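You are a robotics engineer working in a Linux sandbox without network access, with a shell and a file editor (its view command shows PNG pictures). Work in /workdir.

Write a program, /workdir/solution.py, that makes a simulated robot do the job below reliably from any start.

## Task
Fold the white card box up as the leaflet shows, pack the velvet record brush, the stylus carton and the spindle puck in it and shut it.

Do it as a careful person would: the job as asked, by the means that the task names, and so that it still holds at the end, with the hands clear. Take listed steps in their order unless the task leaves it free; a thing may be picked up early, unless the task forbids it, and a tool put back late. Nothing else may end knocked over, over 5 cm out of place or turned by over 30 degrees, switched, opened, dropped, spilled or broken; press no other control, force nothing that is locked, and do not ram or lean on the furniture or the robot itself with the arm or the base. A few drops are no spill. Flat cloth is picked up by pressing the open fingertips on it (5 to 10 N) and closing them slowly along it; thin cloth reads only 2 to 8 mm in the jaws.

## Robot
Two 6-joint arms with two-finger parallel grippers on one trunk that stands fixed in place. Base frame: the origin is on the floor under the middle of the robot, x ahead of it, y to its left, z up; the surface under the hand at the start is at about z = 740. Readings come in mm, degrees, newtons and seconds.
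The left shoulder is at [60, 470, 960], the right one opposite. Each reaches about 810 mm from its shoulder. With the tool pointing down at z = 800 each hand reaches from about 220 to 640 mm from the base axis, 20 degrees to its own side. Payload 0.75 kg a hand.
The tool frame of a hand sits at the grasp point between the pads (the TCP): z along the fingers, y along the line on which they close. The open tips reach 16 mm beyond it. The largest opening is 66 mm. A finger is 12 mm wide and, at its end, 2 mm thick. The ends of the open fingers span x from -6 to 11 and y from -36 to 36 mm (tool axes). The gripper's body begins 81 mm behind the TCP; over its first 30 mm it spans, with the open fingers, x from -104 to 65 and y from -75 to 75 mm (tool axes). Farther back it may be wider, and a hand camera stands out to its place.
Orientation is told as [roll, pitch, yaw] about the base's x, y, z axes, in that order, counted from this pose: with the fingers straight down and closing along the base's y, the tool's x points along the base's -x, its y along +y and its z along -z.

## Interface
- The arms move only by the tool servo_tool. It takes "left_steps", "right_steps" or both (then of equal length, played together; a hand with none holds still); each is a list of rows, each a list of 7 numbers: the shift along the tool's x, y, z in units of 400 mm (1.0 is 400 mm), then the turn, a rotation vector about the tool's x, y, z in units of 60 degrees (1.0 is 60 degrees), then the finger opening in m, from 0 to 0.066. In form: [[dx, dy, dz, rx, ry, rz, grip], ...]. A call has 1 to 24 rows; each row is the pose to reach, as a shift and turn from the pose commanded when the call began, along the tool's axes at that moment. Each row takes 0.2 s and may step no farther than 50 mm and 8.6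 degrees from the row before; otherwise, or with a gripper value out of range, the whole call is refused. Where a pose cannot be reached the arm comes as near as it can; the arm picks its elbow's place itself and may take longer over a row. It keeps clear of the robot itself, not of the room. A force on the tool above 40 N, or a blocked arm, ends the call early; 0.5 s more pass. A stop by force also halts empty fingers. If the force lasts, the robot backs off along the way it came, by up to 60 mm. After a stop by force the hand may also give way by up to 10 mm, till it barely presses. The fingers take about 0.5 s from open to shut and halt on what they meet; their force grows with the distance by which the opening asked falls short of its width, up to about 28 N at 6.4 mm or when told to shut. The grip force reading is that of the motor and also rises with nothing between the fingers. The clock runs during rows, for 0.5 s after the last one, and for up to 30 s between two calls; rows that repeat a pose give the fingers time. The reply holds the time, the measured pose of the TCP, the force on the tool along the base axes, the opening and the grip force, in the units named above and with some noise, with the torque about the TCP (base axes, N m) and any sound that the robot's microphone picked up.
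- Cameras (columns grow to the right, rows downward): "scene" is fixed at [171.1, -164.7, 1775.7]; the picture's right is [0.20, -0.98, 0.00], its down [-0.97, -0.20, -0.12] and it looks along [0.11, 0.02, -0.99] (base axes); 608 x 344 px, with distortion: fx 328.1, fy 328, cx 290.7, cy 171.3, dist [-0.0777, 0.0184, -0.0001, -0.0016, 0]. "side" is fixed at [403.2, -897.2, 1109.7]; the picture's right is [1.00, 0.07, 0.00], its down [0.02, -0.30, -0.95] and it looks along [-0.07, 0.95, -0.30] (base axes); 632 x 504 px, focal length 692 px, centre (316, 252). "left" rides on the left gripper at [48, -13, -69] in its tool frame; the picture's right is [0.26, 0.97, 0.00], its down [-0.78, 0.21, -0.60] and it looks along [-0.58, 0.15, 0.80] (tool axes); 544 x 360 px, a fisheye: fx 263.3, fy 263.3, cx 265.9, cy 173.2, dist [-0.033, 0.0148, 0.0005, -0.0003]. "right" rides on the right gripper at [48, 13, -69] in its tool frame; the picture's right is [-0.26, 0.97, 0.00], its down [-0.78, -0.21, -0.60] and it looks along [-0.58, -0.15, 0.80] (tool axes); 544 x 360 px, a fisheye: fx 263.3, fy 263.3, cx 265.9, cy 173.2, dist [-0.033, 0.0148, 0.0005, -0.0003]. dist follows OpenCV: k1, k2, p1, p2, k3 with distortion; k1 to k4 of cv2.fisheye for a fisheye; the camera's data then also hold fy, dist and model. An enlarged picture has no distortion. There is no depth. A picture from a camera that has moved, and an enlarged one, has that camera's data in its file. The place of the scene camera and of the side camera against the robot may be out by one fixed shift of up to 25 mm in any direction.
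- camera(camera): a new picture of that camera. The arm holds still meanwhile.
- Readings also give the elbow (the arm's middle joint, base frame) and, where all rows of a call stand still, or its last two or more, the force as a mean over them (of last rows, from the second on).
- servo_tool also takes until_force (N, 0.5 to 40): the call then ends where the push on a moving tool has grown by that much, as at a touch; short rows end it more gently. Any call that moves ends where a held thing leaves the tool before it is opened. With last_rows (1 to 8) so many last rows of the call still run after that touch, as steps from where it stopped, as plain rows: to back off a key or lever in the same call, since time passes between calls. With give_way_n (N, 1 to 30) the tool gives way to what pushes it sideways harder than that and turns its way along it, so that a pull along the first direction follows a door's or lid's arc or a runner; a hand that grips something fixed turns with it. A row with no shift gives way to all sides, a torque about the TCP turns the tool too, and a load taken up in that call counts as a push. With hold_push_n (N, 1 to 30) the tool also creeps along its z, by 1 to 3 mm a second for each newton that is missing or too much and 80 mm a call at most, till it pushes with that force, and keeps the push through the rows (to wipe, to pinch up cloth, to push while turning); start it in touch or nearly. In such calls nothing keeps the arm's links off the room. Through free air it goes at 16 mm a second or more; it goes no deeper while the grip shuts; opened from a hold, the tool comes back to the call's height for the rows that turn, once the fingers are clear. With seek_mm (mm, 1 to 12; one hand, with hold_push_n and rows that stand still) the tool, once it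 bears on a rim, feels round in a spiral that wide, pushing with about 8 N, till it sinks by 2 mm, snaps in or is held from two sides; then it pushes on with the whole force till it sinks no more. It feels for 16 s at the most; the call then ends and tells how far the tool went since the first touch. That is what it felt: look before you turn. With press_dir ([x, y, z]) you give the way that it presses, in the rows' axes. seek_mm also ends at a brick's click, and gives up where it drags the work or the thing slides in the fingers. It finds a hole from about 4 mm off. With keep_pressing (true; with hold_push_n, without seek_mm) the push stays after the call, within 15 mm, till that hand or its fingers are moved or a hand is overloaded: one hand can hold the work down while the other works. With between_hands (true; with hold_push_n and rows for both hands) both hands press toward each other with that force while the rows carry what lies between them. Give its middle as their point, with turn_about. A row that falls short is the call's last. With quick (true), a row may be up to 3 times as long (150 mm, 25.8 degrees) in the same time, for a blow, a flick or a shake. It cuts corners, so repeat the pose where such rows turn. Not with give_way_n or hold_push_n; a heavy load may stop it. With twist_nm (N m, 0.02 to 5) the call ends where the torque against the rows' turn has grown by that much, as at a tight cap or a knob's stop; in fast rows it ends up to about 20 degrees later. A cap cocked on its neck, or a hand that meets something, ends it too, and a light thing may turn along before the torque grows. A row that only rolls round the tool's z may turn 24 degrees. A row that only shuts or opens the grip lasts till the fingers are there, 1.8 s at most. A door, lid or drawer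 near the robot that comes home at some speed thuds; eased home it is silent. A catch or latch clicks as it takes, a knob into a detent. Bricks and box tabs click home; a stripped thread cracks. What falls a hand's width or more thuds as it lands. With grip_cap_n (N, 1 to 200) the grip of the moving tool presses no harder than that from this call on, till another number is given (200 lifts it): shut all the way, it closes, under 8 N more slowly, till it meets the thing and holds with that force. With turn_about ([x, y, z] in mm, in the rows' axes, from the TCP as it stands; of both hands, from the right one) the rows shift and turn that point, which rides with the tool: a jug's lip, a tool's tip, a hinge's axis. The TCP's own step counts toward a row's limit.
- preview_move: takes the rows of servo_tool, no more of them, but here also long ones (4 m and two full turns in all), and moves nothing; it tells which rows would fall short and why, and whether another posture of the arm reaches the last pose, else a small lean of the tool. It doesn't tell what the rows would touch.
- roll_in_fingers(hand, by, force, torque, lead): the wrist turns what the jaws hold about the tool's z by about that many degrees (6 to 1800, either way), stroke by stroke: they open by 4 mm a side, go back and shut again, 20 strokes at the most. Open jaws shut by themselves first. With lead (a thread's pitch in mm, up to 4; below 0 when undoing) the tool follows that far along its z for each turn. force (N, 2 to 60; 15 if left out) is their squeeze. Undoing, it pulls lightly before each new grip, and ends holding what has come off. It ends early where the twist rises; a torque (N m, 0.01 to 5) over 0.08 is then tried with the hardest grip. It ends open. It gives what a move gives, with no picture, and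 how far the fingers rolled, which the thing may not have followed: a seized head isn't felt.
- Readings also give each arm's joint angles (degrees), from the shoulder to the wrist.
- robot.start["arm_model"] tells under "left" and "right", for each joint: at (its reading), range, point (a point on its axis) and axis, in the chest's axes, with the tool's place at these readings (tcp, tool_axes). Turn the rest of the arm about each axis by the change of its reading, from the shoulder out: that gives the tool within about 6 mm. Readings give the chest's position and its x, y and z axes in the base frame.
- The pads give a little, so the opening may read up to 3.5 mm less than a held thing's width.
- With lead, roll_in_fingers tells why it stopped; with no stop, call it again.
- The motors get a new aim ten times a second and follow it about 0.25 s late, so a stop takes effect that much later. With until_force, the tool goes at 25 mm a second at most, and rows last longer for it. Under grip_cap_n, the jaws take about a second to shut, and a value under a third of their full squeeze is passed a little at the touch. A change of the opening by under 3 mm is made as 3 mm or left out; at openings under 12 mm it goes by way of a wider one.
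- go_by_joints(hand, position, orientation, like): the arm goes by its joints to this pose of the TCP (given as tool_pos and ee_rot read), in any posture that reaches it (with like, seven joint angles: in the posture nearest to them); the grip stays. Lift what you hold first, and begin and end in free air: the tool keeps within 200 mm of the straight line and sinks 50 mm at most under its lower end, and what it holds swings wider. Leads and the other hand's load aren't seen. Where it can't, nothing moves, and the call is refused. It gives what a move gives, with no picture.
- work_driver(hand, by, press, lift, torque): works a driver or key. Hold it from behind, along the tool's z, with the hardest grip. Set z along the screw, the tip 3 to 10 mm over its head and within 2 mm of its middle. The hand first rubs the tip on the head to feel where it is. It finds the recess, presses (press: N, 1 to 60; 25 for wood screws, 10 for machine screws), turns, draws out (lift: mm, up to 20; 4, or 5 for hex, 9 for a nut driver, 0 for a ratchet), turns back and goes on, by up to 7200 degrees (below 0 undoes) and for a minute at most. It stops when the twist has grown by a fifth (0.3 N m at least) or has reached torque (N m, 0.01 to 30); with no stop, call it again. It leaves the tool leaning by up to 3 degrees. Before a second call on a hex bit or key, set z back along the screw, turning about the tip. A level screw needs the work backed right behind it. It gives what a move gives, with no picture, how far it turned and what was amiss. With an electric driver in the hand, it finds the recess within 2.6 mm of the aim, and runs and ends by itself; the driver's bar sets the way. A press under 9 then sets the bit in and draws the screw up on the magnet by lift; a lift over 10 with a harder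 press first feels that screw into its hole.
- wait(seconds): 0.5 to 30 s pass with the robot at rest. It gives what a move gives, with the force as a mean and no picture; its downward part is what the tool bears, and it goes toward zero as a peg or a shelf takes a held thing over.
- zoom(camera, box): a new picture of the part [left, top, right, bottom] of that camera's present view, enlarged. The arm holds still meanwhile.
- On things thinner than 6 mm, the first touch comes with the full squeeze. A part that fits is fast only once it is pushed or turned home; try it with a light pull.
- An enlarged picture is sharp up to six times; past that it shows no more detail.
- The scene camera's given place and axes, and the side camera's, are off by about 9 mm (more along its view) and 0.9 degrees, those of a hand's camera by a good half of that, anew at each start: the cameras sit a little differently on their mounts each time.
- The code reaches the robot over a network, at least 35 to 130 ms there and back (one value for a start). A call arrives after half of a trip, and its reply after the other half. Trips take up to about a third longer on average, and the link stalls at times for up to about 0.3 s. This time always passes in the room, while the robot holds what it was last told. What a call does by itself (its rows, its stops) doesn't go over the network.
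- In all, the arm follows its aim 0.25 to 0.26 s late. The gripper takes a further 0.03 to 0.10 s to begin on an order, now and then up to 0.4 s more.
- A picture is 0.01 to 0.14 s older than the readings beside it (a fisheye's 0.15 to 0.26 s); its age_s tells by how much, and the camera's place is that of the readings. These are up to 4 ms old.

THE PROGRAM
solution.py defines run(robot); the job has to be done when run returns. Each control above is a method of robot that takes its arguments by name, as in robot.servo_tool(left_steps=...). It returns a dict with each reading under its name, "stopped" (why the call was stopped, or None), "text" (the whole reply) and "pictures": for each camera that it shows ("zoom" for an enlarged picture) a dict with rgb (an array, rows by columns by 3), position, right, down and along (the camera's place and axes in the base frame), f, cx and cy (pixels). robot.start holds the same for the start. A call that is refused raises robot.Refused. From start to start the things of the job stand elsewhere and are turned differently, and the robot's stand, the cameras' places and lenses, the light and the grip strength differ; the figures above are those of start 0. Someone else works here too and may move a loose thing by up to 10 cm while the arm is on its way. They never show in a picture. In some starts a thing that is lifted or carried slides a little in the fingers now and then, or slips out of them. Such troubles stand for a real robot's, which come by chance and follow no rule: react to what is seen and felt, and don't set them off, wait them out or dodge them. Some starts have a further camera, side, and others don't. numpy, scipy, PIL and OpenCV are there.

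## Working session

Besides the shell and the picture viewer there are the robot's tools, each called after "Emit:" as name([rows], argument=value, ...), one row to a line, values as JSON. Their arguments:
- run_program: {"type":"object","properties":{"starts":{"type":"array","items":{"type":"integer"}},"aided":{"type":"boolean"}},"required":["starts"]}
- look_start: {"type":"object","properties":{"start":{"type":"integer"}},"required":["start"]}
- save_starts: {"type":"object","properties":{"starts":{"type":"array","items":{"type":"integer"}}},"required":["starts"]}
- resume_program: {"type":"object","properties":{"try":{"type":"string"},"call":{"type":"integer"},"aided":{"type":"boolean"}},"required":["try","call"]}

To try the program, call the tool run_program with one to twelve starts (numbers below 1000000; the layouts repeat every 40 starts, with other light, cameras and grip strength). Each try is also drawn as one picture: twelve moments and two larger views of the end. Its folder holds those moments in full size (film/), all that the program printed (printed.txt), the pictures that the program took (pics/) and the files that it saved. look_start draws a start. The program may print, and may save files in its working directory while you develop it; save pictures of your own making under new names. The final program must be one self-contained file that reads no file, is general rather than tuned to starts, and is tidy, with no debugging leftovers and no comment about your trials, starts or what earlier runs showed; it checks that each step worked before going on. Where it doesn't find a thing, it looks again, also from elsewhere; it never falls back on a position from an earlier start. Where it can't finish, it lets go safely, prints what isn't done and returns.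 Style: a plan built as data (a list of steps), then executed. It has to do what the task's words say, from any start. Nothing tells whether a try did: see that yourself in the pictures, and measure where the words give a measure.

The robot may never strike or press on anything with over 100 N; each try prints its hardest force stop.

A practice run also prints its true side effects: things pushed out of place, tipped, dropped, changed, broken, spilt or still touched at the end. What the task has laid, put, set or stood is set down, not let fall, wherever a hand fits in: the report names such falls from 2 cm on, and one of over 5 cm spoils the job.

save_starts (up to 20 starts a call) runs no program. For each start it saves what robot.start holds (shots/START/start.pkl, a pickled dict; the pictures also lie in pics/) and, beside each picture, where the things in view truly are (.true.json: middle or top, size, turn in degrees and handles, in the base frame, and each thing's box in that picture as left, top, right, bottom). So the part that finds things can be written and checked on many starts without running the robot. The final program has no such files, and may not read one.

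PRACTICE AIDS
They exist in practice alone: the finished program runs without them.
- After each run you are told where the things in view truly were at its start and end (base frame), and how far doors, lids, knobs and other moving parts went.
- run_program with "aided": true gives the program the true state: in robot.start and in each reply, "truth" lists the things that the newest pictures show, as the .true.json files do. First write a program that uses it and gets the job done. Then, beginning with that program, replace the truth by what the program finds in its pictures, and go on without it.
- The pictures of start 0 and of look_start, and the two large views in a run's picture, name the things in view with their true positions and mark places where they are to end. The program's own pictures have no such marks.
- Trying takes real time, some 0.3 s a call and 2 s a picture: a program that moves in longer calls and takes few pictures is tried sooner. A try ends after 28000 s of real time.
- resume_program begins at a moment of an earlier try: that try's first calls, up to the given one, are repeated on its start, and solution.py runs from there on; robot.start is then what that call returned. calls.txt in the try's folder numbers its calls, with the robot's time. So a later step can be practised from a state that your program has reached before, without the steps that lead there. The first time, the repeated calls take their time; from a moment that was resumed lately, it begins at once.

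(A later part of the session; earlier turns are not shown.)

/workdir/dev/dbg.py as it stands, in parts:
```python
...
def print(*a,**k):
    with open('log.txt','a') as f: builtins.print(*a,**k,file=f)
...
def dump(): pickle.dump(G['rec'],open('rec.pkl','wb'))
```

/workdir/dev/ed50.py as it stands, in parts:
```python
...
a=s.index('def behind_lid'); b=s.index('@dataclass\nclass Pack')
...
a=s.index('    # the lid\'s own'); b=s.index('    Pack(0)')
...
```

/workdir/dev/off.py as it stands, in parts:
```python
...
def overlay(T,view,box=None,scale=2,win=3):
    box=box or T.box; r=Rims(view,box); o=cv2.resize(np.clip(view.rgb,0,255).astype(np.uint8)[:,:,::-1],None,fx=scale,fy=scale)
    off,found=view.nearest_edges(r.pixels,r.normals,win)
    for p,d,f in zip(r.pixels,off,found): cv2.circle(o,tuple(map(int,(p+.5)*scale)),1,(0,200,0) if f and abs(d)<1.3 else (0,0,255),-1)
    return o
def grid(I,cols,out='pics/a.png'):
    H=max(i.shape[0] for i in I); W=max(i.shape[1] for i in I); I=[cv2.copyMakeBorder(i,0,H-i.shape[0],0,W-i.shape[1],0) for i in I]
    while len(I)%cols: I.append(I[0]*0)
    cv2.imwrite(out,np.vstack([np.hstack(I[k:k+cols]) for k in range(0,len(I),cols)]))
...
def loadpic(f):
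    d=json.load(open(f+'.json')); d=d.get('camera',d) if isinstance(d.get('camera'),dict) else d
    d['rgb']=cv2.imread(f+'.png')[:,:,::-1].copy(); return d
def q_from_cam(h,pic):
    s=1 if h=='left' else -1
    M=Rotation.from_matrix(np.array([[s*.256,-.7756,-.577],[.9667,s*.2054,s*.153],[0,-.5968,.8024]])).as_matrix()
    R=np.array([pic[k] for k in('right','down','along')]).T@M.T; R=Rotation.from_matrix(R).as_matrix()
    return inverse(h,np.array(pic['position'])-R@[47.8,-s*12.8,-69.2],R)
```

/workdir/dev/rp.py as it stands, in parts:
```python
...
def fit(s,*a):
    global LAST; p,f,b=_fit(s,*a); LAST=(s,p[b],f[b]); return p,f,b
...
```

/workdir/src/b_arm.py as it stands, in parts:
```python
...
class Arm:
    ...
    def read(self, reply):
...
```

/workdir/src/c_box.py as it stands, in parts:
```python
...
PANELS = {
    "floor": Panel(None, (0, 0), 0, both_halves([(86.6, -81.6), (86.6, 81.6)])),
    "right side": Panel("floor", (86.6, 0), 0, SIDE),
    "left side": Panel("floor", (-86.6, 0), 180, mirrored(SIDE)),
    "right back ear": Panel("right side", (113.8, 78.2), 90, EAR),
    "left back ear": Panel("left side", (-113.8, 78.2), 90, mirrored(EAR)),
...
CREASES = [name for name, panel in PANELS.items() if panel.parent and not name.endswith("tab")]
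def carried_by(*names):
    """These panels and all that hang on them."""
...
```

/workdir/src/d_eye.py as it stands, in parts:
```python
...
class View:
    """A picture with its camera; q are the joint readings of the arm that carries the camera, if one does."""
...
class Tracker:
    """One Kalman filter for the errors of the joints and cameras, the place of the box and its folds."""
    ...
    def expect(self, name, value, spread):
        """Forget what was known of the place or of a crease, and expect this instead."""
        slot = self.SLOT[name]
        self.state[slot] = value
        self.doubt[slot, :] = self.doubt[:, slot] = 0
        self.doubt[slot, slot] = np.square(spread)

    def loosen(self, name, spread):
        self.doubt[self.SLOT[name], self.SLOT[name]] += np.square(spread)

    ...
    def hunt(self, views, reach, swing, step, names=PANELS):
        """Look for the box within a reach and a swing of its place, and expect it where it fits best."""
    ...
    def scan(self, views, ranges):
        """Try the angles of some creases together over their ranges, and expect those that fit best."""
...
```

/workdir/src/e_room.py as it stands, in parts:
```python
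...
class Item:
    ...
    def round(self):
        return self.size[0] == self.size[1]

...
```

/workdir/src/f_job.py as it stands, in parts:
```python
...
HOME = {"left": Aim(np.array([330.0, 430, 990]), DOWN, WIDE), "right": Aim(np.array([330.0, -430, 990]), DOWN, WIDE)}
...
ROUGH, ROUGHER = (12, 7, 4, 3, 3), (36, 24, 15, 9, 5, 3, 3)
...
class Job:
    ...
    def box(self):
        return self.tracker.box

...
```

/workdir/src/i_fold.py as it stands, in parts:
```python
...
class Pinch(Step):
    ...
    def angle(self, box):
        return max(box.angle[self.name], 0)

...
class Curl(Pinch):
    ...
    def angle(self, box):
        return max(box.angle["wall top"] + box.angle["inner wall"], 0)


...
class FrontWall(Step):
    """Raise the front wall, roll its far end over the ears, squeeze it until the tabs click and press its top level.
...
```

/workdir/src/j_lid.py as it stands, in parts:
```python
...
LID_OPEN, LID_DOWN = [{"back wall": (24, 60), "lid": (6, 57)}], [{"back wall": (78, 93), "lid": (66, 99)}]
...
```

View /workdir/runs/123_start681/film.png

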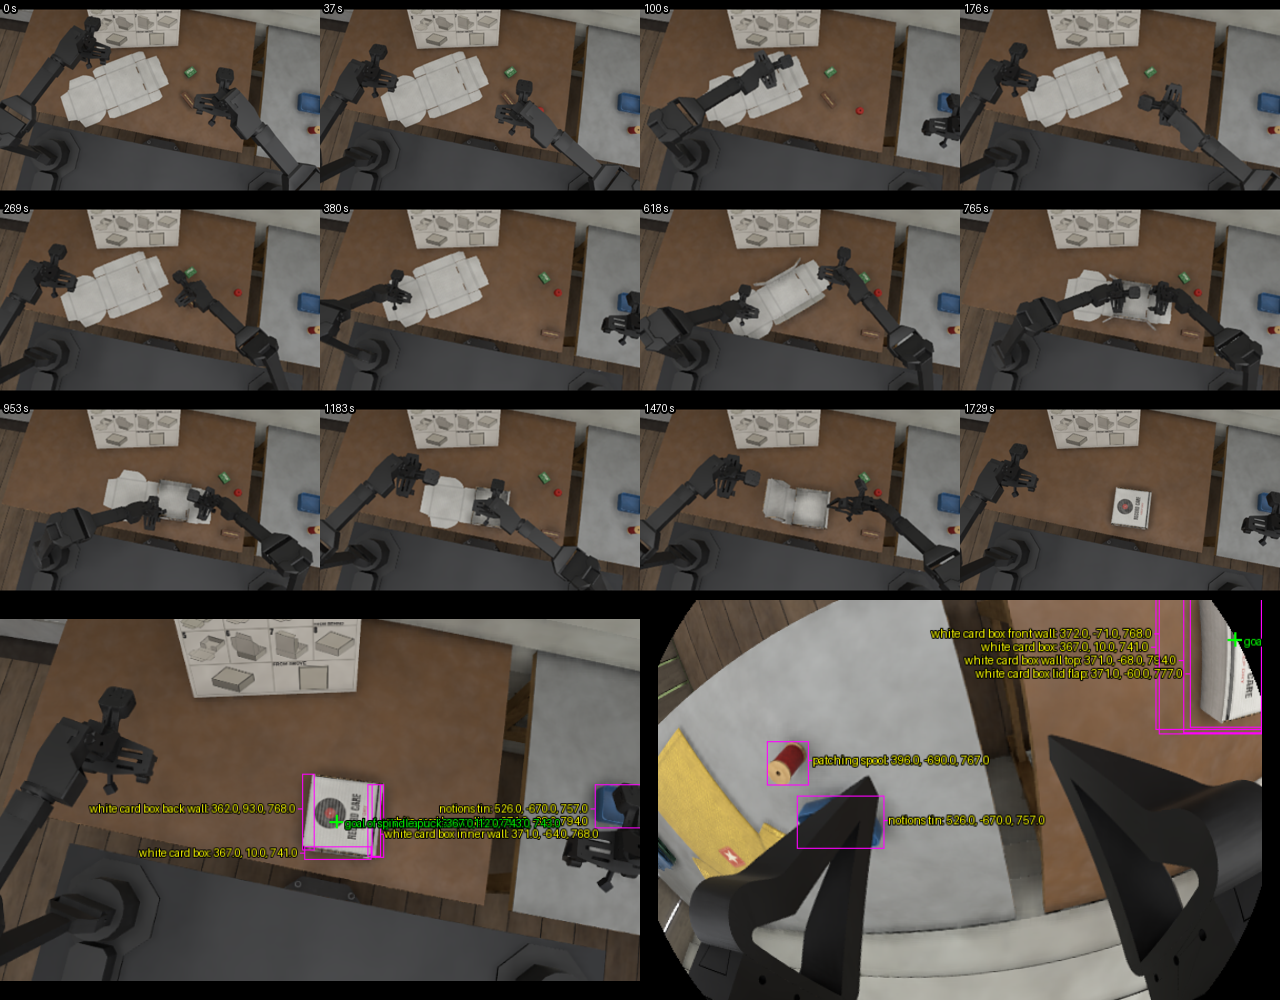

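```bash
cd /workdir && cat dev/pv.py; for s in 685 682 683; do echo $s; ls runs/123_start$s/pics | grep png | awk -F_ '$1>440' | tr '\n' ' '; echo; done; grep -h "do:2286" runs/122_*/log.txt | cut -c1-200
```

```text
# python3 dev/pv.py RUN cols name...  -> pics/a.png
import sys,cv2,numpy as np,json
run,cols=sys.argv[1],int(sys.argv[2]); I=[]
for n in sys.argv[3:]:
    i=cv2.imread(f'runs/{run}/pics/{n}.png'); i=cv2.resize(i,(408,270)); cv2.putText(i,n,(5,262),0,.6,(0,255,255),2); I.append(i)
while len(I)%cols: I.append(I[0]*0)
cv2.imwrite('pics/a.png',np.vstack([np.hstack(I[k:k+cols]) for k in range(0,len(I),cols)]))
685
447_left.png 452_right.png 453_left.png 461_left.png 462_right.png 473_left.png 474_right.png 478_left.png 479_right.png 482_right.png 490_right.png 509_left.png 510_right.png 518_left.png 519_right.png 527_left.png 528_right.png 532_left.png 533_right.png 545_left.png 546_right.png 550_right.png 551_left.png 554_left.png 570_left.png 571_right.png 572_left.png 573_right.png 577_scene.png 580_scene.png 585_scene.png 590_left.png 591_right.png 592_left.png 594_right.png 597_scene.png 600_scene.png 605_scene.png 610_left.png 611_right.png 612_left.png 613_right.png 618_right.png 619_left.png 633_left.png 650_left.png 655_right.png 656_left.png 672_left.png 684_left.png 698_left.png 704_right.png 705_left.png 711_left.png 721_left.png 727_left.png 728_right.png 731_right.png 738_left.png 744_right.png 748_left.png 749_right.png 752_right.png 760_left.png 766_right.png 769_left.png 770_right.png 772_right.png 778_left.png 784_right.png 787_left.png 788_right.png 790_right.png 791_left.png 795_left.png 805_right.png 807_right.png 824_left.png 825_right.png 826_left.png 827_right.png 830_left.png 831_right.png 833_right.png 834_left.png 837_left.png 846_right.png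 848_right.png 865_left.png 866_right.png 867_left.png 868_right.png 871_left.png 872_right.png 874_right.png 875_left.png 878_left.png 887_right.png 889_right.png 907_left.png 908_right.png 916_left.png 917_right.png 
682
450_left.png 451_right.png 455_left.png 456_right.png 459_right.png 468_right.png 489_left.png 490_right.png 498_left.png 499_right.png 507_left.png 508_right.png 513_left.png 514_right.png 523_left.png 524_right.png 528_right.png 529_left.png 532_left.png 547_left.png 548_right.png 549_left.png 550_right.png 554_scene.png 557_scene.png 562_scene.png 567_left.png 568_right.png 569_left.png 570_right.png 575_right.png 576_left.png 590_left.png 606_left.png 611_right.png 612_left.png 629_left.png 645_left.png 651_right.png 652_left.png 658_left.png 668_left.png 674_left.png 675_right.png 677_right.png 684_left.png 690_right.png 693_left.png 694_right.png 696_right.png 704_left.png 710_right.png 712_left.png 713_right.png 716_right.png 722_left.png 728_right.png 731_left.png 732_right.png 734_right.png 735_left.png 738_left.png 748_right.png 750_right.png 767_left.png 768_right.png 777_left.png 778_right.png 
683
442_right.png 443_left.png 448_left.png 453_left.png 461_left.png 466_right.png 467_left.png 475_left.png 476_right.png 487_left.png 488_right.png 492_left.png 493_right.png 496_right.png 504_right.png 527_left.png 528_right.png 536_left.png 537_right.png 545_left.png 546_right.png 550_left.png 551_right.png 561_left.png 562_right.png 567_right.png 568_left.png 571_left.png 586_left.png 587_right.png 588_left.png 590_right.png 593_scene.png 596_scene.png 601_scene.png 606_left.png 607_right.png 611_right.png 612_left.png 626_left.png 642_left.png 647_right.png 648_left.png 664_left.png 678_left.png 684_right.png 685_left.png 691_left.png 700_left.png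 707_left.png 708_right.png 710_right.png 717_left.png 723_right.png 726_left.png 727_right.png 730_right.png 736_left.png 742_right.png 747_left.png 748_right.png 750_right.png 757_left.png 763_right.png 766_left.png 767_right.png 769_right.png 770_left.png 773_left.png 782_right.png 784_right.png 802_left.png 803_right.png 811_left.png 812_right.png 
* 477 look:1233<do:2286 l+r ok 171/179 at [370.9  15.3   3. ] d[ 0.9 -1.7 -1. ] WT=87(+4~0.2) IW=93(-4~0.2) BW=41(+2~1.0) LID=40(-3~1.3) FL=19(+1~2.8)
* 490 look:1233<do:2286 l+r ok 163/191 at [369.1  11.    2.6] d[-5.9  6.   0.6] WT=87(+3~0.2) IW=92(-3~0.2) BW=38(+2~1.1) LID=42(-9~1.3) FL=20(-1~3.5)
* 508 look:1233<do:2286 l+r ok 155/172 at [367.7  17.9   3.3] d[ 2.7 -0.1  0.3] WT=87(+3~0.2) IW=92(-4~0.2) BW=44(-1~1.1) LID=36(+1~1.5) FL=19(+1~3.2)
* 505 look:1233<do:2286 l+r ok 147/156 at [365.3  17.7   2. ] d[-3.7  1.7 -0. ] WT=87(+3~0.2) IW=92(-3~0.2) BW=43(+1~1.1) LID=37(-1~1.4) FL=18(+2~3.5)
* 504 look:1233<do:2286 l+r ok 170/174 at [393.    5.3   4.4] d[-1.   6.3  1.4] WT=87(+3~0.2) IW=93(-3~0.2) BW=40(+1~1.0) LID=35(-1~1.2) FL=22(-1~1.7)
* 485 look:1233<do:2286 l+r ok 154/167 at [392.    5.4   3.9] d[ 4.  -3.6 -0.1] WT=87(+3~0.2) IW=92(-3~0.2) BW=44(-1~1.1) LID=34(+1~1.3) FL=21(-1~1.7)
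* 521 look:1233<do:2286 l+r ok 164/173 at [400.8  -6.8   5.6] d[5.8 8.2 1.6] WT=87(+5~0.2) IW=93(-5~0.2) BW=41(+2~1.1) LID=39(-2~1.4) FL=17(+2~3.3)
* 583 look:1233<do:2286 l+r ok 155/173 at [377.5  17.5   5.5] d[-1.5  0.5  0.5] WT=87(+3~0.2) IW=92(-3~0.2) BW=43(+0~1.1) LID=37(-0~1.4) FL=20(+1~3.0)
* 601 look:1233<do:2286 l+r ok 172/184 at [365.5  19.5   2.9] d[-7.5 -1.5 -1.1] WT=87(+3~0.2) IW=92(-3~0.2) BW=41(+2~1.2) LID=37(-3~1.5) FL=16(+4~2.9)
* 500 look:1233<do:2286 l+r ok 162/173 at [366.6  14.9   2.2] d[ 0.6 -2.1 -0.8] WT=87(+3~0.2) IW=92(-3~0.2) BW=40(+1~1.0) LID=37(-2~1.3) FL=19(+1~2.9)
```

```bash
cd /workdir && cat src/d_eye.py
```

```text
# ---------------------------------------------------------------- pictures

def sample(image, pixels, outside=np.nan):
    """Values of an image at an array of pixel positions."""
    flat = np.asarray(pixels, np.float32).reshape(-1, 2)
    rows = np.resize(flat, (len(flat) // 1024 + 1, 1024, 2))
    values = cv2.remap(image, rows, None, cv2.INTER_LINEAR, borderValue=(outside,) * 4)
    return values.reshape(-1, *image.shape[2:])[:len(flat)].reshape(*pixels.shape[:-1], *image.shape[2:])


def blurred(image, sigma):
    return cv2.GaussianBlur(image, (0, 0), sigma)


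def disc(size):
    return cv2.getStructuringElement(cv2.MORPH_ELLIPSE, (size, size))


class View:
    """A picture with its camera; q are the joint readings of the arm that carries the camera, if one does."""

    def __init__(self, camera, picture, q=None):
        self.camera, self.lens, self.q = camera, picture, q
        axes = np.array([picture[key] for key in ("right", "down", "along")], float).T
        self.told = Frame(np.array(picture["position"], float), Rotation.from_matrix(axes).as_matrix())
        self.frame = self.told
        self.rgb = picture["rgb"].astype(np.float32)
        pale = blurred(np.maximum(1.5 * self.rgb[..., 2] - 0.5 * self.rgb[..., 0], 0), 0.6)
        white = np.percentile(pale, 98)
        self.pale = pale / white
        dark = (blurred(self.rgb.max(2), 1) < (0.27 + 0.17 * self.near_fingers()) * white).astype(np.uint8)
        self.hidden = cv2.dilate(cv2.morphologyEx(dark, cv2.MORPH_OPEN, disc(9)), disc(7)).astype(np.float32)
        self.behind_arms = np.zeros_like(self.hidden)
        self.slopes = {}

    def silhouette(self, bodies, margin):
        """The part of the picture that some convex bodies, given by their corners, may cover."""
        mask = np.zeros(self.rgb.shape[:2], np.uint8)
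        for pixels in map(self.pixels, bodies):
            if pixels[:, 0].max() > -999:
                cv2.fillConvexPoly(mask, cv2.convexHull(pixels[pixels[:, 0] > -999].astype(np.int32)), 1)
        return cv2.dilate(mask, disc(2 * margin + 1)).astype(np.float32)

    def near_fingers(self):
        """The part of the picture in which the open fingers of the camera's own hand may lie."""
        finger = np.array([(x, WIDE / 2 + y, -back) for back in range(0, 80, 4) for y in (0, 0.2 * back, 1.3 + 0.45 * back)
                           for x in np.linspace(-5 - 0.58 * back, 5 + 0.31 * back, 5)])
        sides = (1, -1) if self.camera in HANDS else ()
        return self.silhouette([forward(self.camera, self.q)(TIP + finger * [1, side, 1]) for side in sides], 22)

    def filled_from(self, another):
        """This view of a fixed camera, with what the arms hide taken from another where that shows it."""
        clear = self.behind_arms + another.behind_arms == 0
        toned = another.rgb * np.median(self.rgb[clear] / (another.rgb[clear] + 0.5), axis=0)
        view = View(self.camera, {**self.lens, "rgb": np.where((self.behind_arms > another.behind_arms)[..., None], toned, self.rgb)})
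        view.frame, view.behind_arms = self.frame, self.behind_arms * another.behind_arms
        return view

    def pixels(self, points):
        """Where points of the base frame lie in the picture."""
        lens, local = self.lens, self.frame.local(points)
        across, depth = local[..., :2], local[..., 2:]
        radius = np.linalg.norm(across, axis=-1, keepdims=True) + 1e-9
        off_axis = np.arctan2(radius, depth)
        if lens.get("model") == "fisheye":
            flat = across / radius * off_axis * np.polyval([*lens["dist"][::-1], 1], off_axis ** 2)
        else:
            flat = across / np.maximum(depth, 1)
            if lens.get("model"):
                k1, k2, p1, p2, k3 = lens["dist"]
                r2 = (flat ** 2).sum(-1, keepdims=True)
                flat = flat * (np.polyval([k3, k2, k1, 1], r2) + 2 * flat @ [[p2], [p1]]) + r2 * [p2, p1]
        pixels = flat * [lens["f"], lens.get("fy", lens["f"])] + [lens["cx"], lens["cy"]]
        return np.where(off_axis < 1.15, pixels, -1e3)

    def shows(self, pixels):
        """Whether the picture shows anything but the black gripper at these pixels."""
        return sample(self.hidden, pixels, 1.0) < 0.1

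    def sees(self, points):
        """Whether points are hidden neither by the gripper nor by the robot's plate."""
        rise = self.frame.origin - points
        passes = [points[..., 0] + rise[..., 0] * np.clip((z - points[..., 2]) / rise[..., 2], 0, 1)
                  for z in (PLATE_BOTTOM, PLATE_TOP)]
        return self.shows(self.pixels(points)) & (np.minimum(*passes) > PLATE_FRONT + 6)

    def past_fingers(self, points):
        """Whether the lines of sight to all these points pass the open fingers of the camera's own hand."""
        if self.q is None:
            return True
        tool, rays = forward(self.camera, self.q), unit(points - self.frame.origin) @ self.frame.axes @ self.told.axes.T
        sight = self.told.origin + np.vstack([rays * far for far in range(45, 110, 6)])
        return Aim(tool(TIP), tool.axes, WIDE).gap(sight) > 0

    def agreement(self, pixels, normals, sigma):
        """How well the picture darkens along the normals at these pixels, from -1 to 1."""
        if sigma not in self.slopes:
            smooth = blurred(np.sqrt(self.pale), sigma)
            slope = -np.dstack(np.gradient(smooth)[::-1]) * sigma
            slope /= np.linalg.norm(slope, axis=2, keepdims=True) + 0.04
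            self.slopes[sigma] = (slope * (blurred(self.hidden, sigma / 2) < 0.3)[..., None]).astype(np.float32)
        along = (sample(self.slopes[sigma], pixels, 0.0) * normals).sum(-1)
        return along * abs(along)

    def nearest_edges(self, pixels, normals, window):
        """How far along each normal the nearest clear step from white to dark lies, and whether one does."""
        steps = np.arange(-window - 2, window + 2.1, 0.5)
        line = pixels[:, None] + normals[:, None] * steps[:, None]
        aside = normals[:, None, ::-1] * [1.7, -1.7]
        profile = sum(sample(self.pale, line + aside * k) for k in (-1, 0, 1)) / 3
        drop = np.nan_to_num(profile[:, :-4] - profile[:, 4:])
        steps, rows = steps[2:-2], np.arange(len(pixels))
        best = (drop * np.exp(-0.4 * (steps / window) ** 2))[:, 1:-1].argmax(1) + 1
        for _ in range(2):
            best = np.clip(best + np.argmax([drop[rows, best + k] for k in (-1, 0, 1)], 0) - 1, 1, len(steps) - 2)
        before, peak, after = (drop[rows, best + k] for k in (-1, 0, 1))
        offset = steps[best] + 0.25 * np.clip((before - after) / np.minimum(before - 2 * peak + after, -1e-4), -1, 1)
        found = (peak >= np.maximum(before, after)) & (peak > 0.03 + 0.12 * np.nan_to_num(profile[rows, best]))
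        return offset, found & self.shows(pixels + normals * offset[:, None])


class Rims:
    """Points on the rims of some panels that a view may show as steps from light to dark; the bold ones it should."""

    def __init__(self, view, box, names=PANELS):
        panel = np.concatenate([[name] * len(SOLIDS[name].rims) for name in names])
        points = np.vstack([box.panel(name)(SOLIDS[name].rims[:, :3]) for name in names])
        along = np.vstack([SOLIDS[name].rims[:, 3:6] @ box.panel(name).axes.T for name in names])
        doubt = np.concatenate([SOLIDS[name].rims[:, 6] for name in names])
        eye = view.frame.origin
        rays, far = unit(points - eye), np.linalg.norm(points - eye, axis=1)
        aside = unit(np.cross(rays, along))
        keep = np.flatnonzero(view.sees(points) & (abs((rays * along).sum(1)) < 0.95))
        fan = rays[keep] + aside[keep] * np.array([0, -2.2, -0.9, 0.9, 2.2])[:, None, None] / view.lens["f"]
        meets, light = (a.reshape(5, -1) for a in box.strike(eye, fan.reshape(-1, 3)))
        way = np.maximum(light[1:3].min(0) - light[3], 0) - np.maximum(light[3:].min(0) - light[2], 0)
        clear = (way != 0) & (meets[0] > far[keep] - 2)
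        keep, way = keep[clear], way[clear]
        self.panel, self.points, self.doubt, self.bold = panel[keep], points[keep], doubt[keep], abs(way) == 1
        self.pixels = view.pixels(self.points)
        normals = unit(view.pixels(self.points + along[keep]) - self.pixels)[:, ::-1] * [1, -1]
        darker = view.pixels(self.points + aside[keep] * way[:, None]) - self.pixels
        self.normals = normals * np.sign((normals * darker).sum(1, keepdims=True))


def screws(axes, points):
    """Motions, as (shift of the origin, turn), of turns by one degree about axes through points."""
    axes = np.radians(np.atleast_2d(axes))
    return np.c_[np.cross(points, axes), axes]


def slides(axes):
    return np.c_[axes, np.zeros_like(axes)]


class Tracker:
    """One Kalman filter for the errors of the joints and cameras, the place of the box and its folds."""

    SLOT = {"left": np.arange(12), "right": np.arange(12, 24), "scene": np.arange(24, 30),
            "place": np.arange(30, 33), **{name: np.array([33 + i]) for i, name in enumerate(CREASES)}}
    JITTER = np.array([0.4, 0.4, 0.4, 0.12, 0.12, 0.12])    # what the calibration leaves in each picture

    def __init__(self):
        arm = [1.2, 1.2, 1.5, 2.2, 2.2, 2.2, 3, 3, 3, 0.45, 0.45, 0.45]
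        self.state = np.zeros(33 + len(CREASES))
        self.doubt = np.diag(np.r_[arm, arm, [16] * 3, [0.8] * 3, 300, 300, 90, [0.2] * len(CREASES)] ** 2)

    @property
    def box(self):
        return Box(self.state[self.SLOT["place"]], {name: self.state[self.SLOT[name][0]] for name in CREASES})

    def offsets(self, hand):
        return self.state[self.SLOT[hand][:6]]

    def expect(self, name, value, spread):
        """Forget what was known of the place or of a crease, and expect this instead."""
        slot = self.SLOT[name]
        self.state[slot] = value
        self.doubt[slot, :] = self.doubt[:, slot] = 0
        self.doubt[slot, slot] = np.square(spread)

    def loosen(self, name, spread):
        self.doubt[self.SLOT[name], self.SLOT[name]] += np.square(spread)

    def touch(self, hand, q, offset, height):
        """Learn from a point of the tool that bears on a surface of known height."""
        position, axes, pivots, pivot_axes = chain(hand, q + self.offsets(hand))
        point, slope = position + axes @ offset, np.zeros(len(self.state))
        slope[self.SLOT[hand][:6]] = np.radians(np.cross(pivot_axes, point - pivots))[:, 2]
        gain = self.doubt @ slope / (slope @ self.doubt @ slope + 0.7 ** 2)
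        self.state += gain * (height - point[2])
        self.doubt -= np.outer(gain, slope @ self.doubt)

    def aim_view(self, view, jitter=0.0):
        """Give the view its corrected camera. Returns how each of its errors would move that camera."""
        errors = self.state[self.SLOT[view.camera]]
        camera, axes, joints = view.told, np.eye(3), np.zeros((0, 6))
        if view.camera in HANDS:
            read = forward(view.camera, view.q)
            position, axes, pivots, pivot_axes = chain(view.camera, view.q + errors[:6])
            camera = Frame(position, axes).child(read.local(camera.origin), read.axes.T @ camera.axes)
            joints = screws(pivot_axes, pivots)
        mount = errors[-6:] + jitter
        view.frame = Frame(camera.origin + axes @ mount[:3], turn(axes @ mount[3:]) @ camera.axes)
        return np.vstack([joints, slides(axes.T), screws(axes.T, view.frame.origin)])

    def hunt(self, views, reach, swing, step, names=PANELS):
        """Look for the box within a reach and a swing of its place, and expect it where it fits best."""
        box = self.box
        shifts = np.arange(-(reach // step), reach // step + 1) * step
        shifts = np.array(list(product(shifts, shifts, [0])), float)
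        yaws = np.arange(-(swing // (step / 3)), swing // (step / 3) + 1) * step / 3
        score = np.zeros((len(yaws), len(shifts)))
        for view in views:
            self.aim_view(view)
            for i, yaw in enumerate(yaws):
                rims = Rims(view, box.moved(box.place + [0, 0, yaw]), names)
                if len(rims.points):
                    scale = view.lens["f"] / np.median(np.linalg.norm(rims.points - view.frame.origin, axis=1))
                    few = slice(None, None, 2)
                    score[i] += view.agreement(view.pixels(rims.points[few] + shifts[:, None]), rims.normals[few],
                                               round(max(0.55 * step * scale, 1.2), 1)).sum(1)
        i, j = np.unravel_index(score.argmax(), score.shape)
        self.expect("place", box.place + [*shifts[j, :2], yaws[i]], [step + 2, step + 2, step / 3 + 1])

    def scan(self, views, ranges):
        """Try the angles of some creases together over their ranges, and expect those that fit best."""
        box, names = self.box, carried_by(*ranges)
        for view in views:
            self.aim_view(view)

        def folds(angles):
            """The two creases round the narrow wall top cannot be told apart, and are tried as one."""
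            folds = dict(zip(ranges, angles))
            return {**folds, "inner wall": folds["wall top"]} if "wall top" in folds else folds

        def score(angles, names, cell=1):
            """How much edge the panels explain; the rims within one cell of a picture count as one."""
            total = 0.0
            for view in views:
                rims = Rims(view, box.folded(folds(angles)), names)
                _, cells, counts = np.unique((rims.pixels // cell) @ [1, 4096], return_inverse=True, return_counts=True)
                total += ((view.agreement(rims.pixels, rims.normals, 1.5) - 0.12) / counts[cells]).sum()
            return total

        step = 2.0 if len(ranges) == 1 else 3.0
        grid = product(*(np.arange(low, high + 1, step / (1 + (name == "wall top"))) for name, (low, high) in ranges.items()))
        rivals = []
        for angles in sorted(grid, key=lambda angles: -score(angles, names)):
            if len(rivals) < 5 and all(abs(np.subtract(angles, rival)).max() > 14 for rival in rivals):
                rivals.append(angles)
        rivals.append([np.clip(box.angle[name], *limits) for name, limits in ranges.items()])
        for name, angle in folds(max(rivals, key=lambda angles: score(angles, PANELS, 8))).items():
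            self.expect(name, angle, 4.0)

    def fit(self, views, windows=(7, 4, 3, 3)):
        """Fit the model to the edges in the views. Returns the panels of the rim points, which fit and which are bold."""
        n, count = len(self.state), len(views)
        prior = np.r_[self.state, np.zeros(6 * count)]
        known = block_diag(np.linalg.inv(self.doubt), np.diag(np.tile(self.JITTER ** -2, count)))
        state = prior.copy()
        for window in windows:
            box, parts = self.box, []
            for k, view in enumerate(views):
                own = n + 6 * k + np.arange(6)
                motions = self.aim_view(view, state[own])
                rims = Rims(view, box)
                offset, found = view.nearest_edges(rims.pixels, rims.normals, window)
                pull = np.stack([((view.pixels(rims.points + axis) - rims.pixels) * rims.normals).sum(1)
                                 for axis in np.eye(3)], 1)
                wrench = np.c_[pull, np.cross(rims.points, pull)]
                slope = np.zeros((len(offset), len(state)))
                slope[:, self.SLOT[view.camera]] = -wrench @ motions.T
                slope[:, own] = -wrench @ motions[-6:].T
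                slope[:, self.SLOT["place"]] = wrench @ np.vstack([slides([X, Y]), screws(Z, box.frame.origin)]).T
                for name in CREASES:
                    crease, moves = box.crease(name), np.isin(rims.panel, carried_by(name))
                    slope[:, self.SLOT[name]] = wrench @ screws(-crease.axes[:, 1], crease.origin).T * moves[:, None]
                noise = np.hypot(0.4, rims.doubt * np.linalg.norm(pull, axis=1))
                parts.append((slope, offset, noise, found, rims.panel, rims.bold))
            slope, offset, noise, found, panel, bold = map(np.concatenate, zip(*parts))
            change, scale = np.zeros(len(state)), np.maximum(1.5 * noise, window / 3.5)
            for k in range(5):
                misfit = offset - slope @ change
                weight = found / (1 + (misfit / scale / (1 if k else 3)) ** 2) ** 2 / (1.6 * scale) ** 2
                total = known + slope.T @ (slope * weight[:, None])
                change = np.linalg.solve(total, slope.T @ (weight * offset) - known @ (state - prior))
            state += change
            self.state = state[:n].copy()
        self.doubt = np.linalg.inv(total)[:n, :n]
        return panel, found & (abs(misfit) < 2.5 * noise), bold
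```

```bash
cd /workdir && python3 dev/pv.py 123_start685 4 554_left 570_left 571_right 572_left 590_left 591_right 610_left 611_right 612_left 613_right 824_left 825_right 865_left 866_right 907_left 908_right; cp pics/a.png pics/b.png; python3 dev/pv.py 123_start682 4 547_left 548_right 567_left 568_right; cp pics/a.png pics/c.png; python3 dev/pv.py 123_start683 4 586_left 587_right 606_left 607_right; python3 -c "
import cv2,numpy as np
cv2.imwrite('pics/a.png',np.vstack([cv2.imread('pics/c.png'),cv2.imread('pics/a.png')]))"; cat runs/123_start685/pics/570_left.json; cat dev/off.py dev/t56.py
```

```text
{"position": [360.0, 365.2, 1071.3], "right": [0.978, 0.2066, 0.0283], "down": [0.1506, -0.7937, 0.5894], "along": [0.1443, -0.5721, -0.8073], "f": 263.3, "cx": 265.9, "cy": 173.2, "fy": 263.3, "dist": [-0.033, 0.0148, 0.0005, -0.0003], "model": "fisheye", "age_s": 0.176}# offline helpers
import glob,pickle,json,time,sys
for f in sorted(glob.glob('src/*.py')): exec(open(f).read())
np.set_printoptions(precision=2,suppress=True,linewidth=200)
def overlay(T,view,box=None,scale=2,win=3):
    box=box or T.box; r=Rims(view,box); o=cv2.resize(np.clip(view.rgb,0,255).astype(np.uint8)[:,:,::-1],None,fx=scale,fy=scale)
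    off,found=view.nearest_edges(r.pixels,r.normals,win)
    for p,d,f in zip(r.pixels,off,found): cv2.circle(o,tuple(map(int,(p+.5)*scale)),1,(0,200,0) if f and abs(d)<1.3 else (0,0,255),-1)
    return o
def grid(I,cols,out='pics/a.png'):
    H=max(i.shape[0] for i in I); W=max(i.shape[1] for i in I); I=[cv2.copyMakeBorder(i,0,H-i.shape[0],0,W-i.shape[1],0) for i in I]
    while len(I)%cols: I.append(I[0]*0)
    cv2.imwrite(out,np.vstack([np.hstack(I[k:k+cols]) for k in range(0,len(I),cols)]))
def qof(r,h): return Arm(h,r).q
def loadpic(f):
    d=json.load(open(f+'.json')); d=d.get('camera',d) if isinstance(d.get('camera'),dict) else d
    d['rgb']=cv2.imread(f+'.png')[:,:,::-1].copy(); return d
def q_from_cam(h,pic):
    s=1 if h=='left' else -1
    M=Rotation.from_matrix(np.array([[s*.256,-.7756,-.577],[.9667,s*.2054,s*.153],[0,-.5968,.8024]])).as_matrix()
    R=np.array([pic[k] for k in('right','down','along')]).T@M.T; R=Rotation.from_matrix(R).as_matrix()
    return inverse(h,np.array(pic['position'])-R@[47.8,-s*12.8,-69.2],R)
import sys; RUN=sys.argv[1]; NS=list(map(int,sys.argv[2:])); sys.argv=sys.argv[:1]
exec(open('dev/rp.py').read())
I=[]
for r in pickle.load(open(f'runs/{RUN}/rec.pkl','rb')):
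    if r['n'] not in NS: continue
    job=Job(R); job.tracker.state=r['state'].copy(); job.tracker.doubt=r['doubt'].copy(); job.locked.update(FrontWall.HOME); job.calibrated=set(HANDS)
    vs=[View(*v) for v in r['views']]; rg,se=r['args'][:2]; angle=job.box.angle
    if len(rg)==1 and RUN.startswith('121'):
        name=list(rg[0])[0]; rg=[{n:(angle[n]-9,angle[n]+6) for n in names} for names in (LID_AT_REST,['flap']) if name not in names]+list(rg)
    t=time.time(); ok=job.match(vs,rg,se[:1]); T,p,f=LAST; b=T.box; tr=r['truth']
    print(r['n'],ok,f'{time.time()-t:.1f}s',f.sum(),len(f),[(round(b.angle[n]),tr.get(k)) for n,k in(('back wall','BW'),('lid','LID'),('flap','FL'),('right wing','RW'),('left wing','LW'))],{n:f'{f[p==n].sum()}/{(p==n).sum()}' for n in PANELS if (p==n).sum()-f[p==n].sum()>3})
    I+=[overlay(T,v,scale=1) for v in vs]
grid(I[:4],2)
```

View /workdir/pics/b.png

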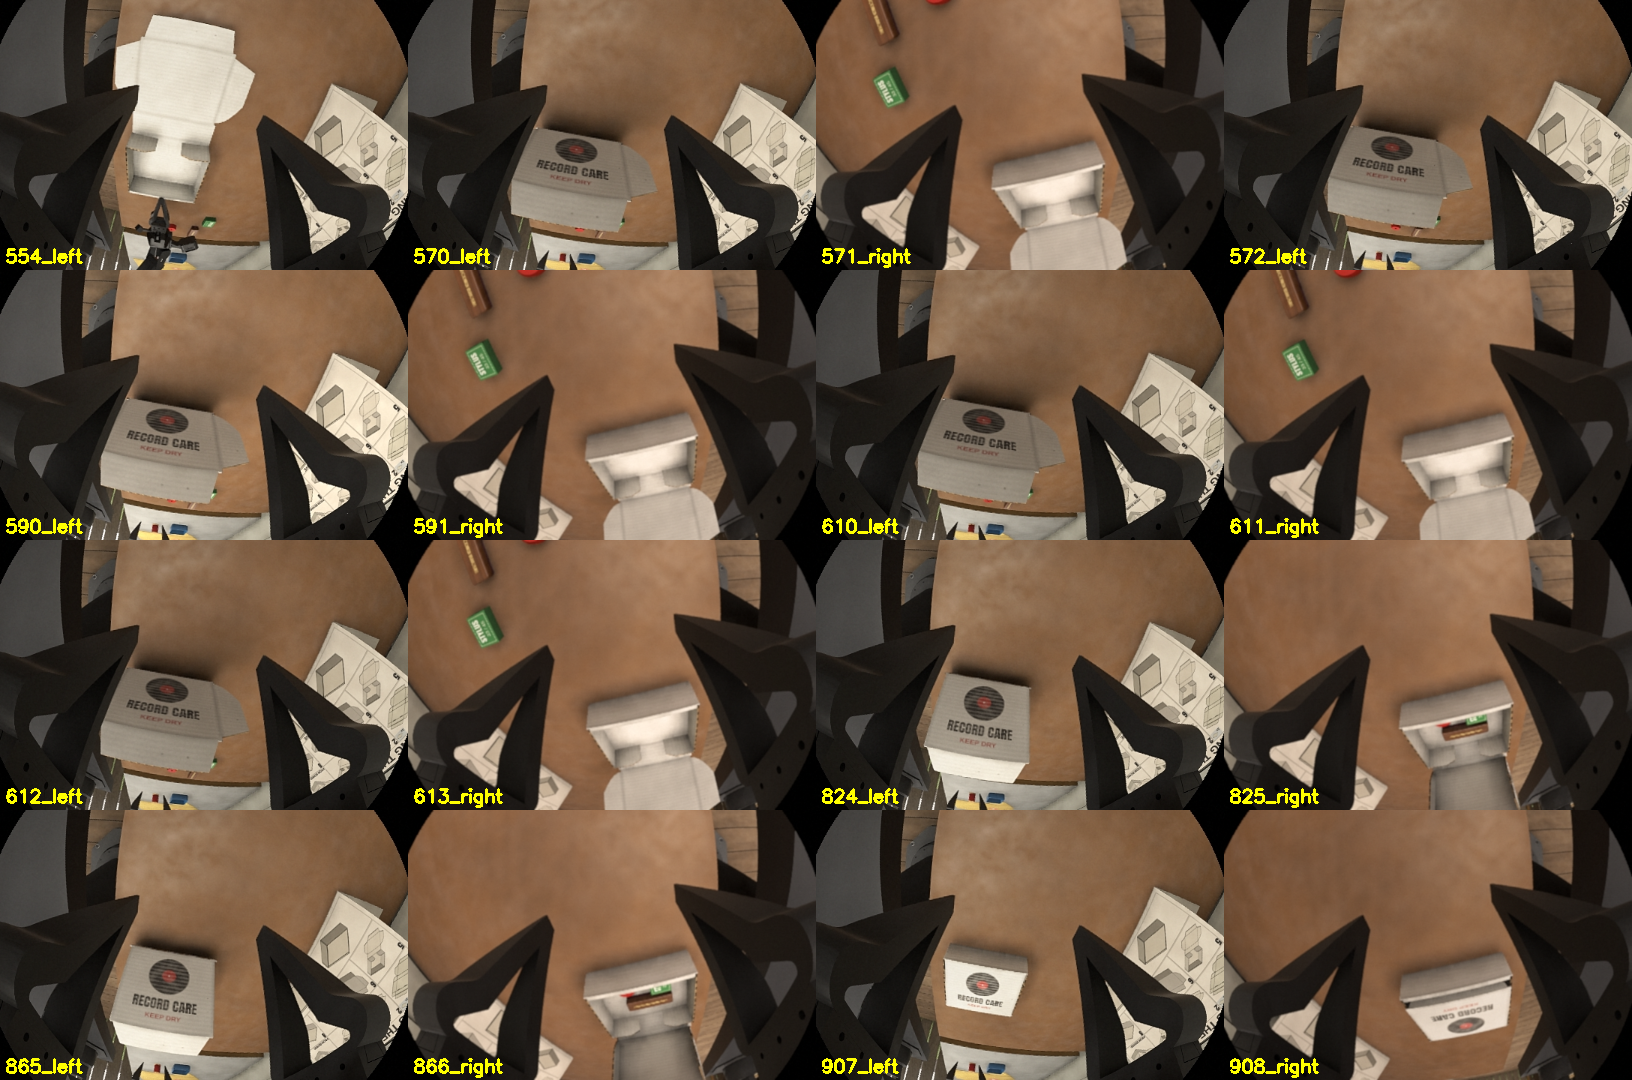

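View /workdir/pics/a.png

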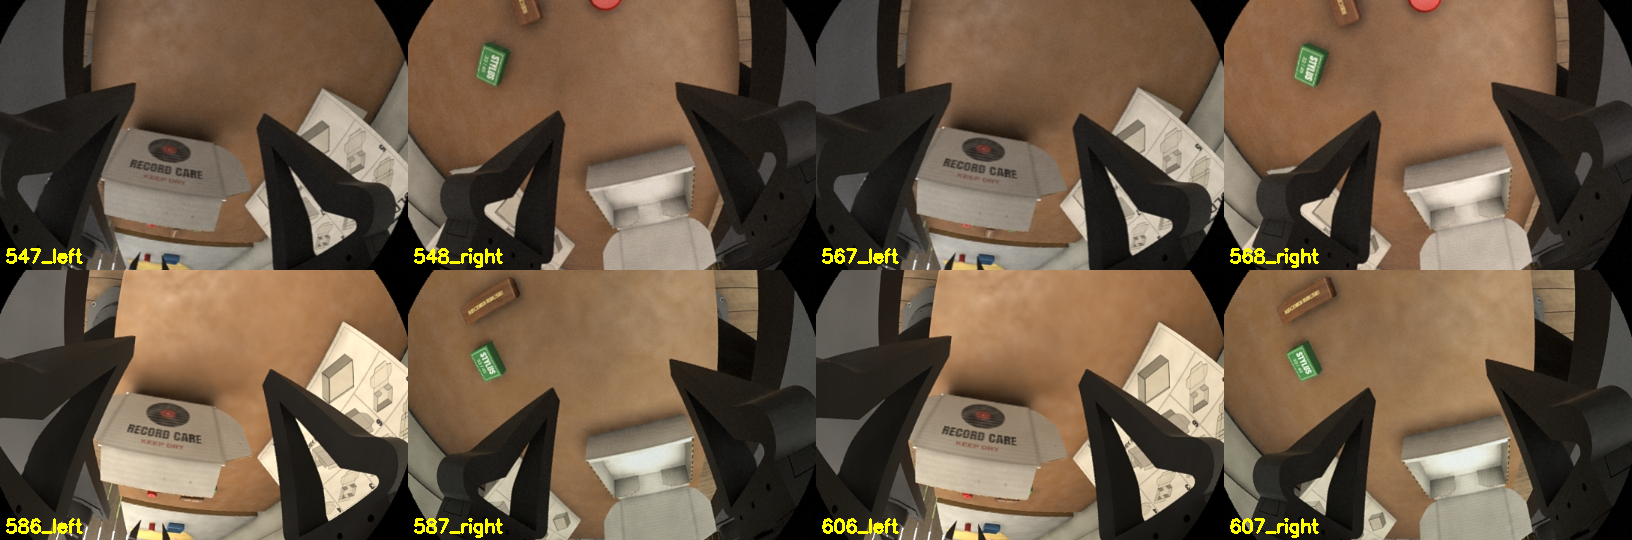

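```bash
cd /workdir && cat dev/rp.py | head -30; cat > dev/t59.py <<'E'
exec(open('dev/off.py').read())
def V(run,n):
    h=n.split('_')[1]; p=loadpic(f'runs/{run}/pics/{n}'); return View(h,p,q_from_cam(h,p))
def rep(T,vs,res):
    p,f,b=res; B=T.box
    print('  ',B.place,[round(B.angle[n]) for n in('back wall','lid','flap','right wing','left wing')],f.sum(),len(f),'share %.2f'%(f[b].sum()/max(b.sum(),25)),{n:f'{f[b&(p==n)].sum()}/{(b&(p==n)).sum()}' for n in carried_by('back wall')})
def prep(run,place,groups):
    T=Tracker(); T.expect('place',place,(15,15,4))
    for n in CREASES:
        if 'side' in n or 'ear' in n: T.expect(n,90,2)
    for n,a in FrontWall.HOME.items(): T.expect(n,a,.2)
    T.expect('flap',18,4)
    for rnd in range(2):
      for i,g in enumerate(groups):
        vs=[V(run,n) for n in g]
        res=T.fit(vs,ROUGHER if rnd==0 and i==0 else ROUGH)
        if rnd: rep(T,vs,res)
    return T
CASES={'123_start685':((366,15,2),[('545_left','546_right'),('550_right','551_left')],[('570_left','571_right'),('590_left','591_right')]),
'123_start682':((364,18,2),[('523_left','524_right'),('528_right','529_left')],[('547_left','548_right')]),
'123_start683':((364,20,2),[('561_left','562_right'),('567_right','568_left')],[('586_left','587_right')])}
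I=[];TS={}
for run,(place,groups,tests) in CASES.items():
    print(run); T0=prep(run,place,groups)
    for g in tests:
        vs=[V(run,n) for n in g]; T=deepcopy(T0); moved=carried_by('back wall')
        for name in CREASES: T.loosen(name,1.5*(abs(T.box.angle[name])>4 and name not in FrontWall.HOME))
        T.hunt(vs,18,6,3,[n for n in PANELS if n not in moved])
        for gr in LID_OPEN+[{'flap':(4,50)}]: T.scan(vs,gr)
        print(g); rep(T,vs,T.fit(vs)); I+=[overlay(T,v,scale=1) for v in vs]; TS[run]=(T.state,T.doubt)
pickle.dump(TS,open('dev/ts.pkl','wb'))
grid(I[:2]+I[4:],2)
E
python3 dev/t59.py; cp pics/a.png pics/b.png; python3 dev/pv.py 123_start685 3 805_right 807_right 795_left 846_right 848_right 837_left 887_right 889_right 878_left
```

```text
# replay recorded looks: python3 dev/rp.py RUN n1,n2 -> overlays
exec(open('dev/off.py').read())
class R: start=pickle.load(open('shots/8/start.pkl','rb'))
ABBR={'right side':'RS','left side':'LS','right front ear':'RFE','left front ear':'LFE','right back ear':'RBE','left back ear':'LBE','front wall':'FW','wall top':'WT','inner wall':'IW','back wall':'BW','lid':'LID','right wing':'RW','left wing':'LW','flap':'FL'}
_fit=Tracker.fit
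def fit(s,*a):
    global LAST; p,f,b=_fit(s,*a); LAST=(s,p[b],f[b]); return p,f,b
Tracker.fit=fit
def replay(r,args=None):
    job=Job(R); job.tracker.state=r['state'].copy(); job.tracker.doubt=r['doubt'].copy(); V=[View(*v) for v in r['views']]; t=time.time()
    ok=job.match(V,*(args or r['args'])); T,p,f=LAST; b=T.box
    print(r['n'],ok,f'{f.sum()}/{len(f)} {time.time()-t:.1f}s',b.place,*[f"{ABBR[n]}={b.angle[n]:.0f}({r['truth'].get(ABBR[n],0)-b.angle[n]:+.0f},{f[p==n].sum()}/{(p==n).sum()})" for n in CREASES if abs(r['truth'].get(ABBR[n],0)-b.angle[n])>2 or f[p==n].sum()<.6*(p==n).sum()-2])
    return T,V
if __name__=='__main__' and len(sys.argv)>2:
    rec=pickle.load(open(sorted(glob.glob('runs/'+sys.argv[1]+'*/rec.pkl'))[-1],'rb')); I=[]
    for r in rec:
        if sys.argv[2]=='all' or str(r['n']) in sys.argv[2].split(','):
            T,V=replay(r); I+=[overlay(T,v,scale=1) for v in V]
    grid(I[:12],min(len(I),3 if len(I)!=4 else 2))
123_start685
   [367.35  18.65   2.43] [0, 0, 18, 0, 0] 218 227 share 0.96 {'back wall': '0/0', 'lid': '5/5', 'right wing': '24/24', 'left wing': '0/0', 'flap': '45/46'}
   [366.92  18.95   2.47] [0, 0, 18, 0, 0] 353 394 share 0.90 {'back wall': '15/15', 'lid': '9/10', 'right wing': '60/60', 'left wing': '17/17', 'flap': '57/57'}
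('570_left', '571_right')
   [368.93  11.96   2.05] [40, 48, 18, 0, 0] 201 266 share 0.76 {'back wall': '22/24', 'lid': '20/26', 'right wing': '14/45', 'left wing': '10/18', 'flap': '40/53'}
('590_left', '591_right')
   [367.26  14.02   2.05] [42, 46, 12, 0, 0] 201 261 share 0.77 {'back wall': '23/24', 'lid': '20/25', 'right wing': '13/45', 'left wing': '10/17', 'flap': '39/51'}
123_start682
   [365.25  20.05   2.58] [0, 0, 19, 0, 0] 217 230 share 0.94 {'back wall': '0/0', 'lid': '4/4', 'right wing': '28/28', 'left wing': '0/0', 'flap': '45/46'}
   [365.27  20.01   2.54] [0, 0, 19, 0, 0] 255 412 share 0.62 {'back wall': '17/18', 'lid': '6/12', 'right wing': '37/68', 'left wing': '28/28', 'flap': '35/56'}
('547_left', '548_right')
   [360.21  26.28   1.13] [49, 28, 19, 0, 0] 214 343 share 0.95 {'back wall': '6/6', 'lid': '2/3', 'right wing': '15/17', 'left wing': '17/17', 'flap': '25/27'}
123_start683
   [369.58  25.89   4.1 ] [0, 0, 17, 0, 0] 279 295 share 0.95 {'back wall': '10/13', 'lid': '7/7', 'right wing': '33/33', 'left wing': '0/0', 'flap': '41/43'}
   [369.74  25.76   4.04] [0, 0, 17, 0, 0] 390 429 share 0.91 {'back wall': '18/18', 'lid': '10/11', 'right wing': '63/63', 'left wing': '19/19', 'flap': '79/79'}
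('586_left', '587_right')
   [357.67  34.35   3.67] [51, 37, 22, 0, 0] 195 257 share 0.76 {'back wall': '29/30', 'lid': '24/28', 'right wing': '8/45', 'left wing': '8/12', 'flap': '30/43'}
```

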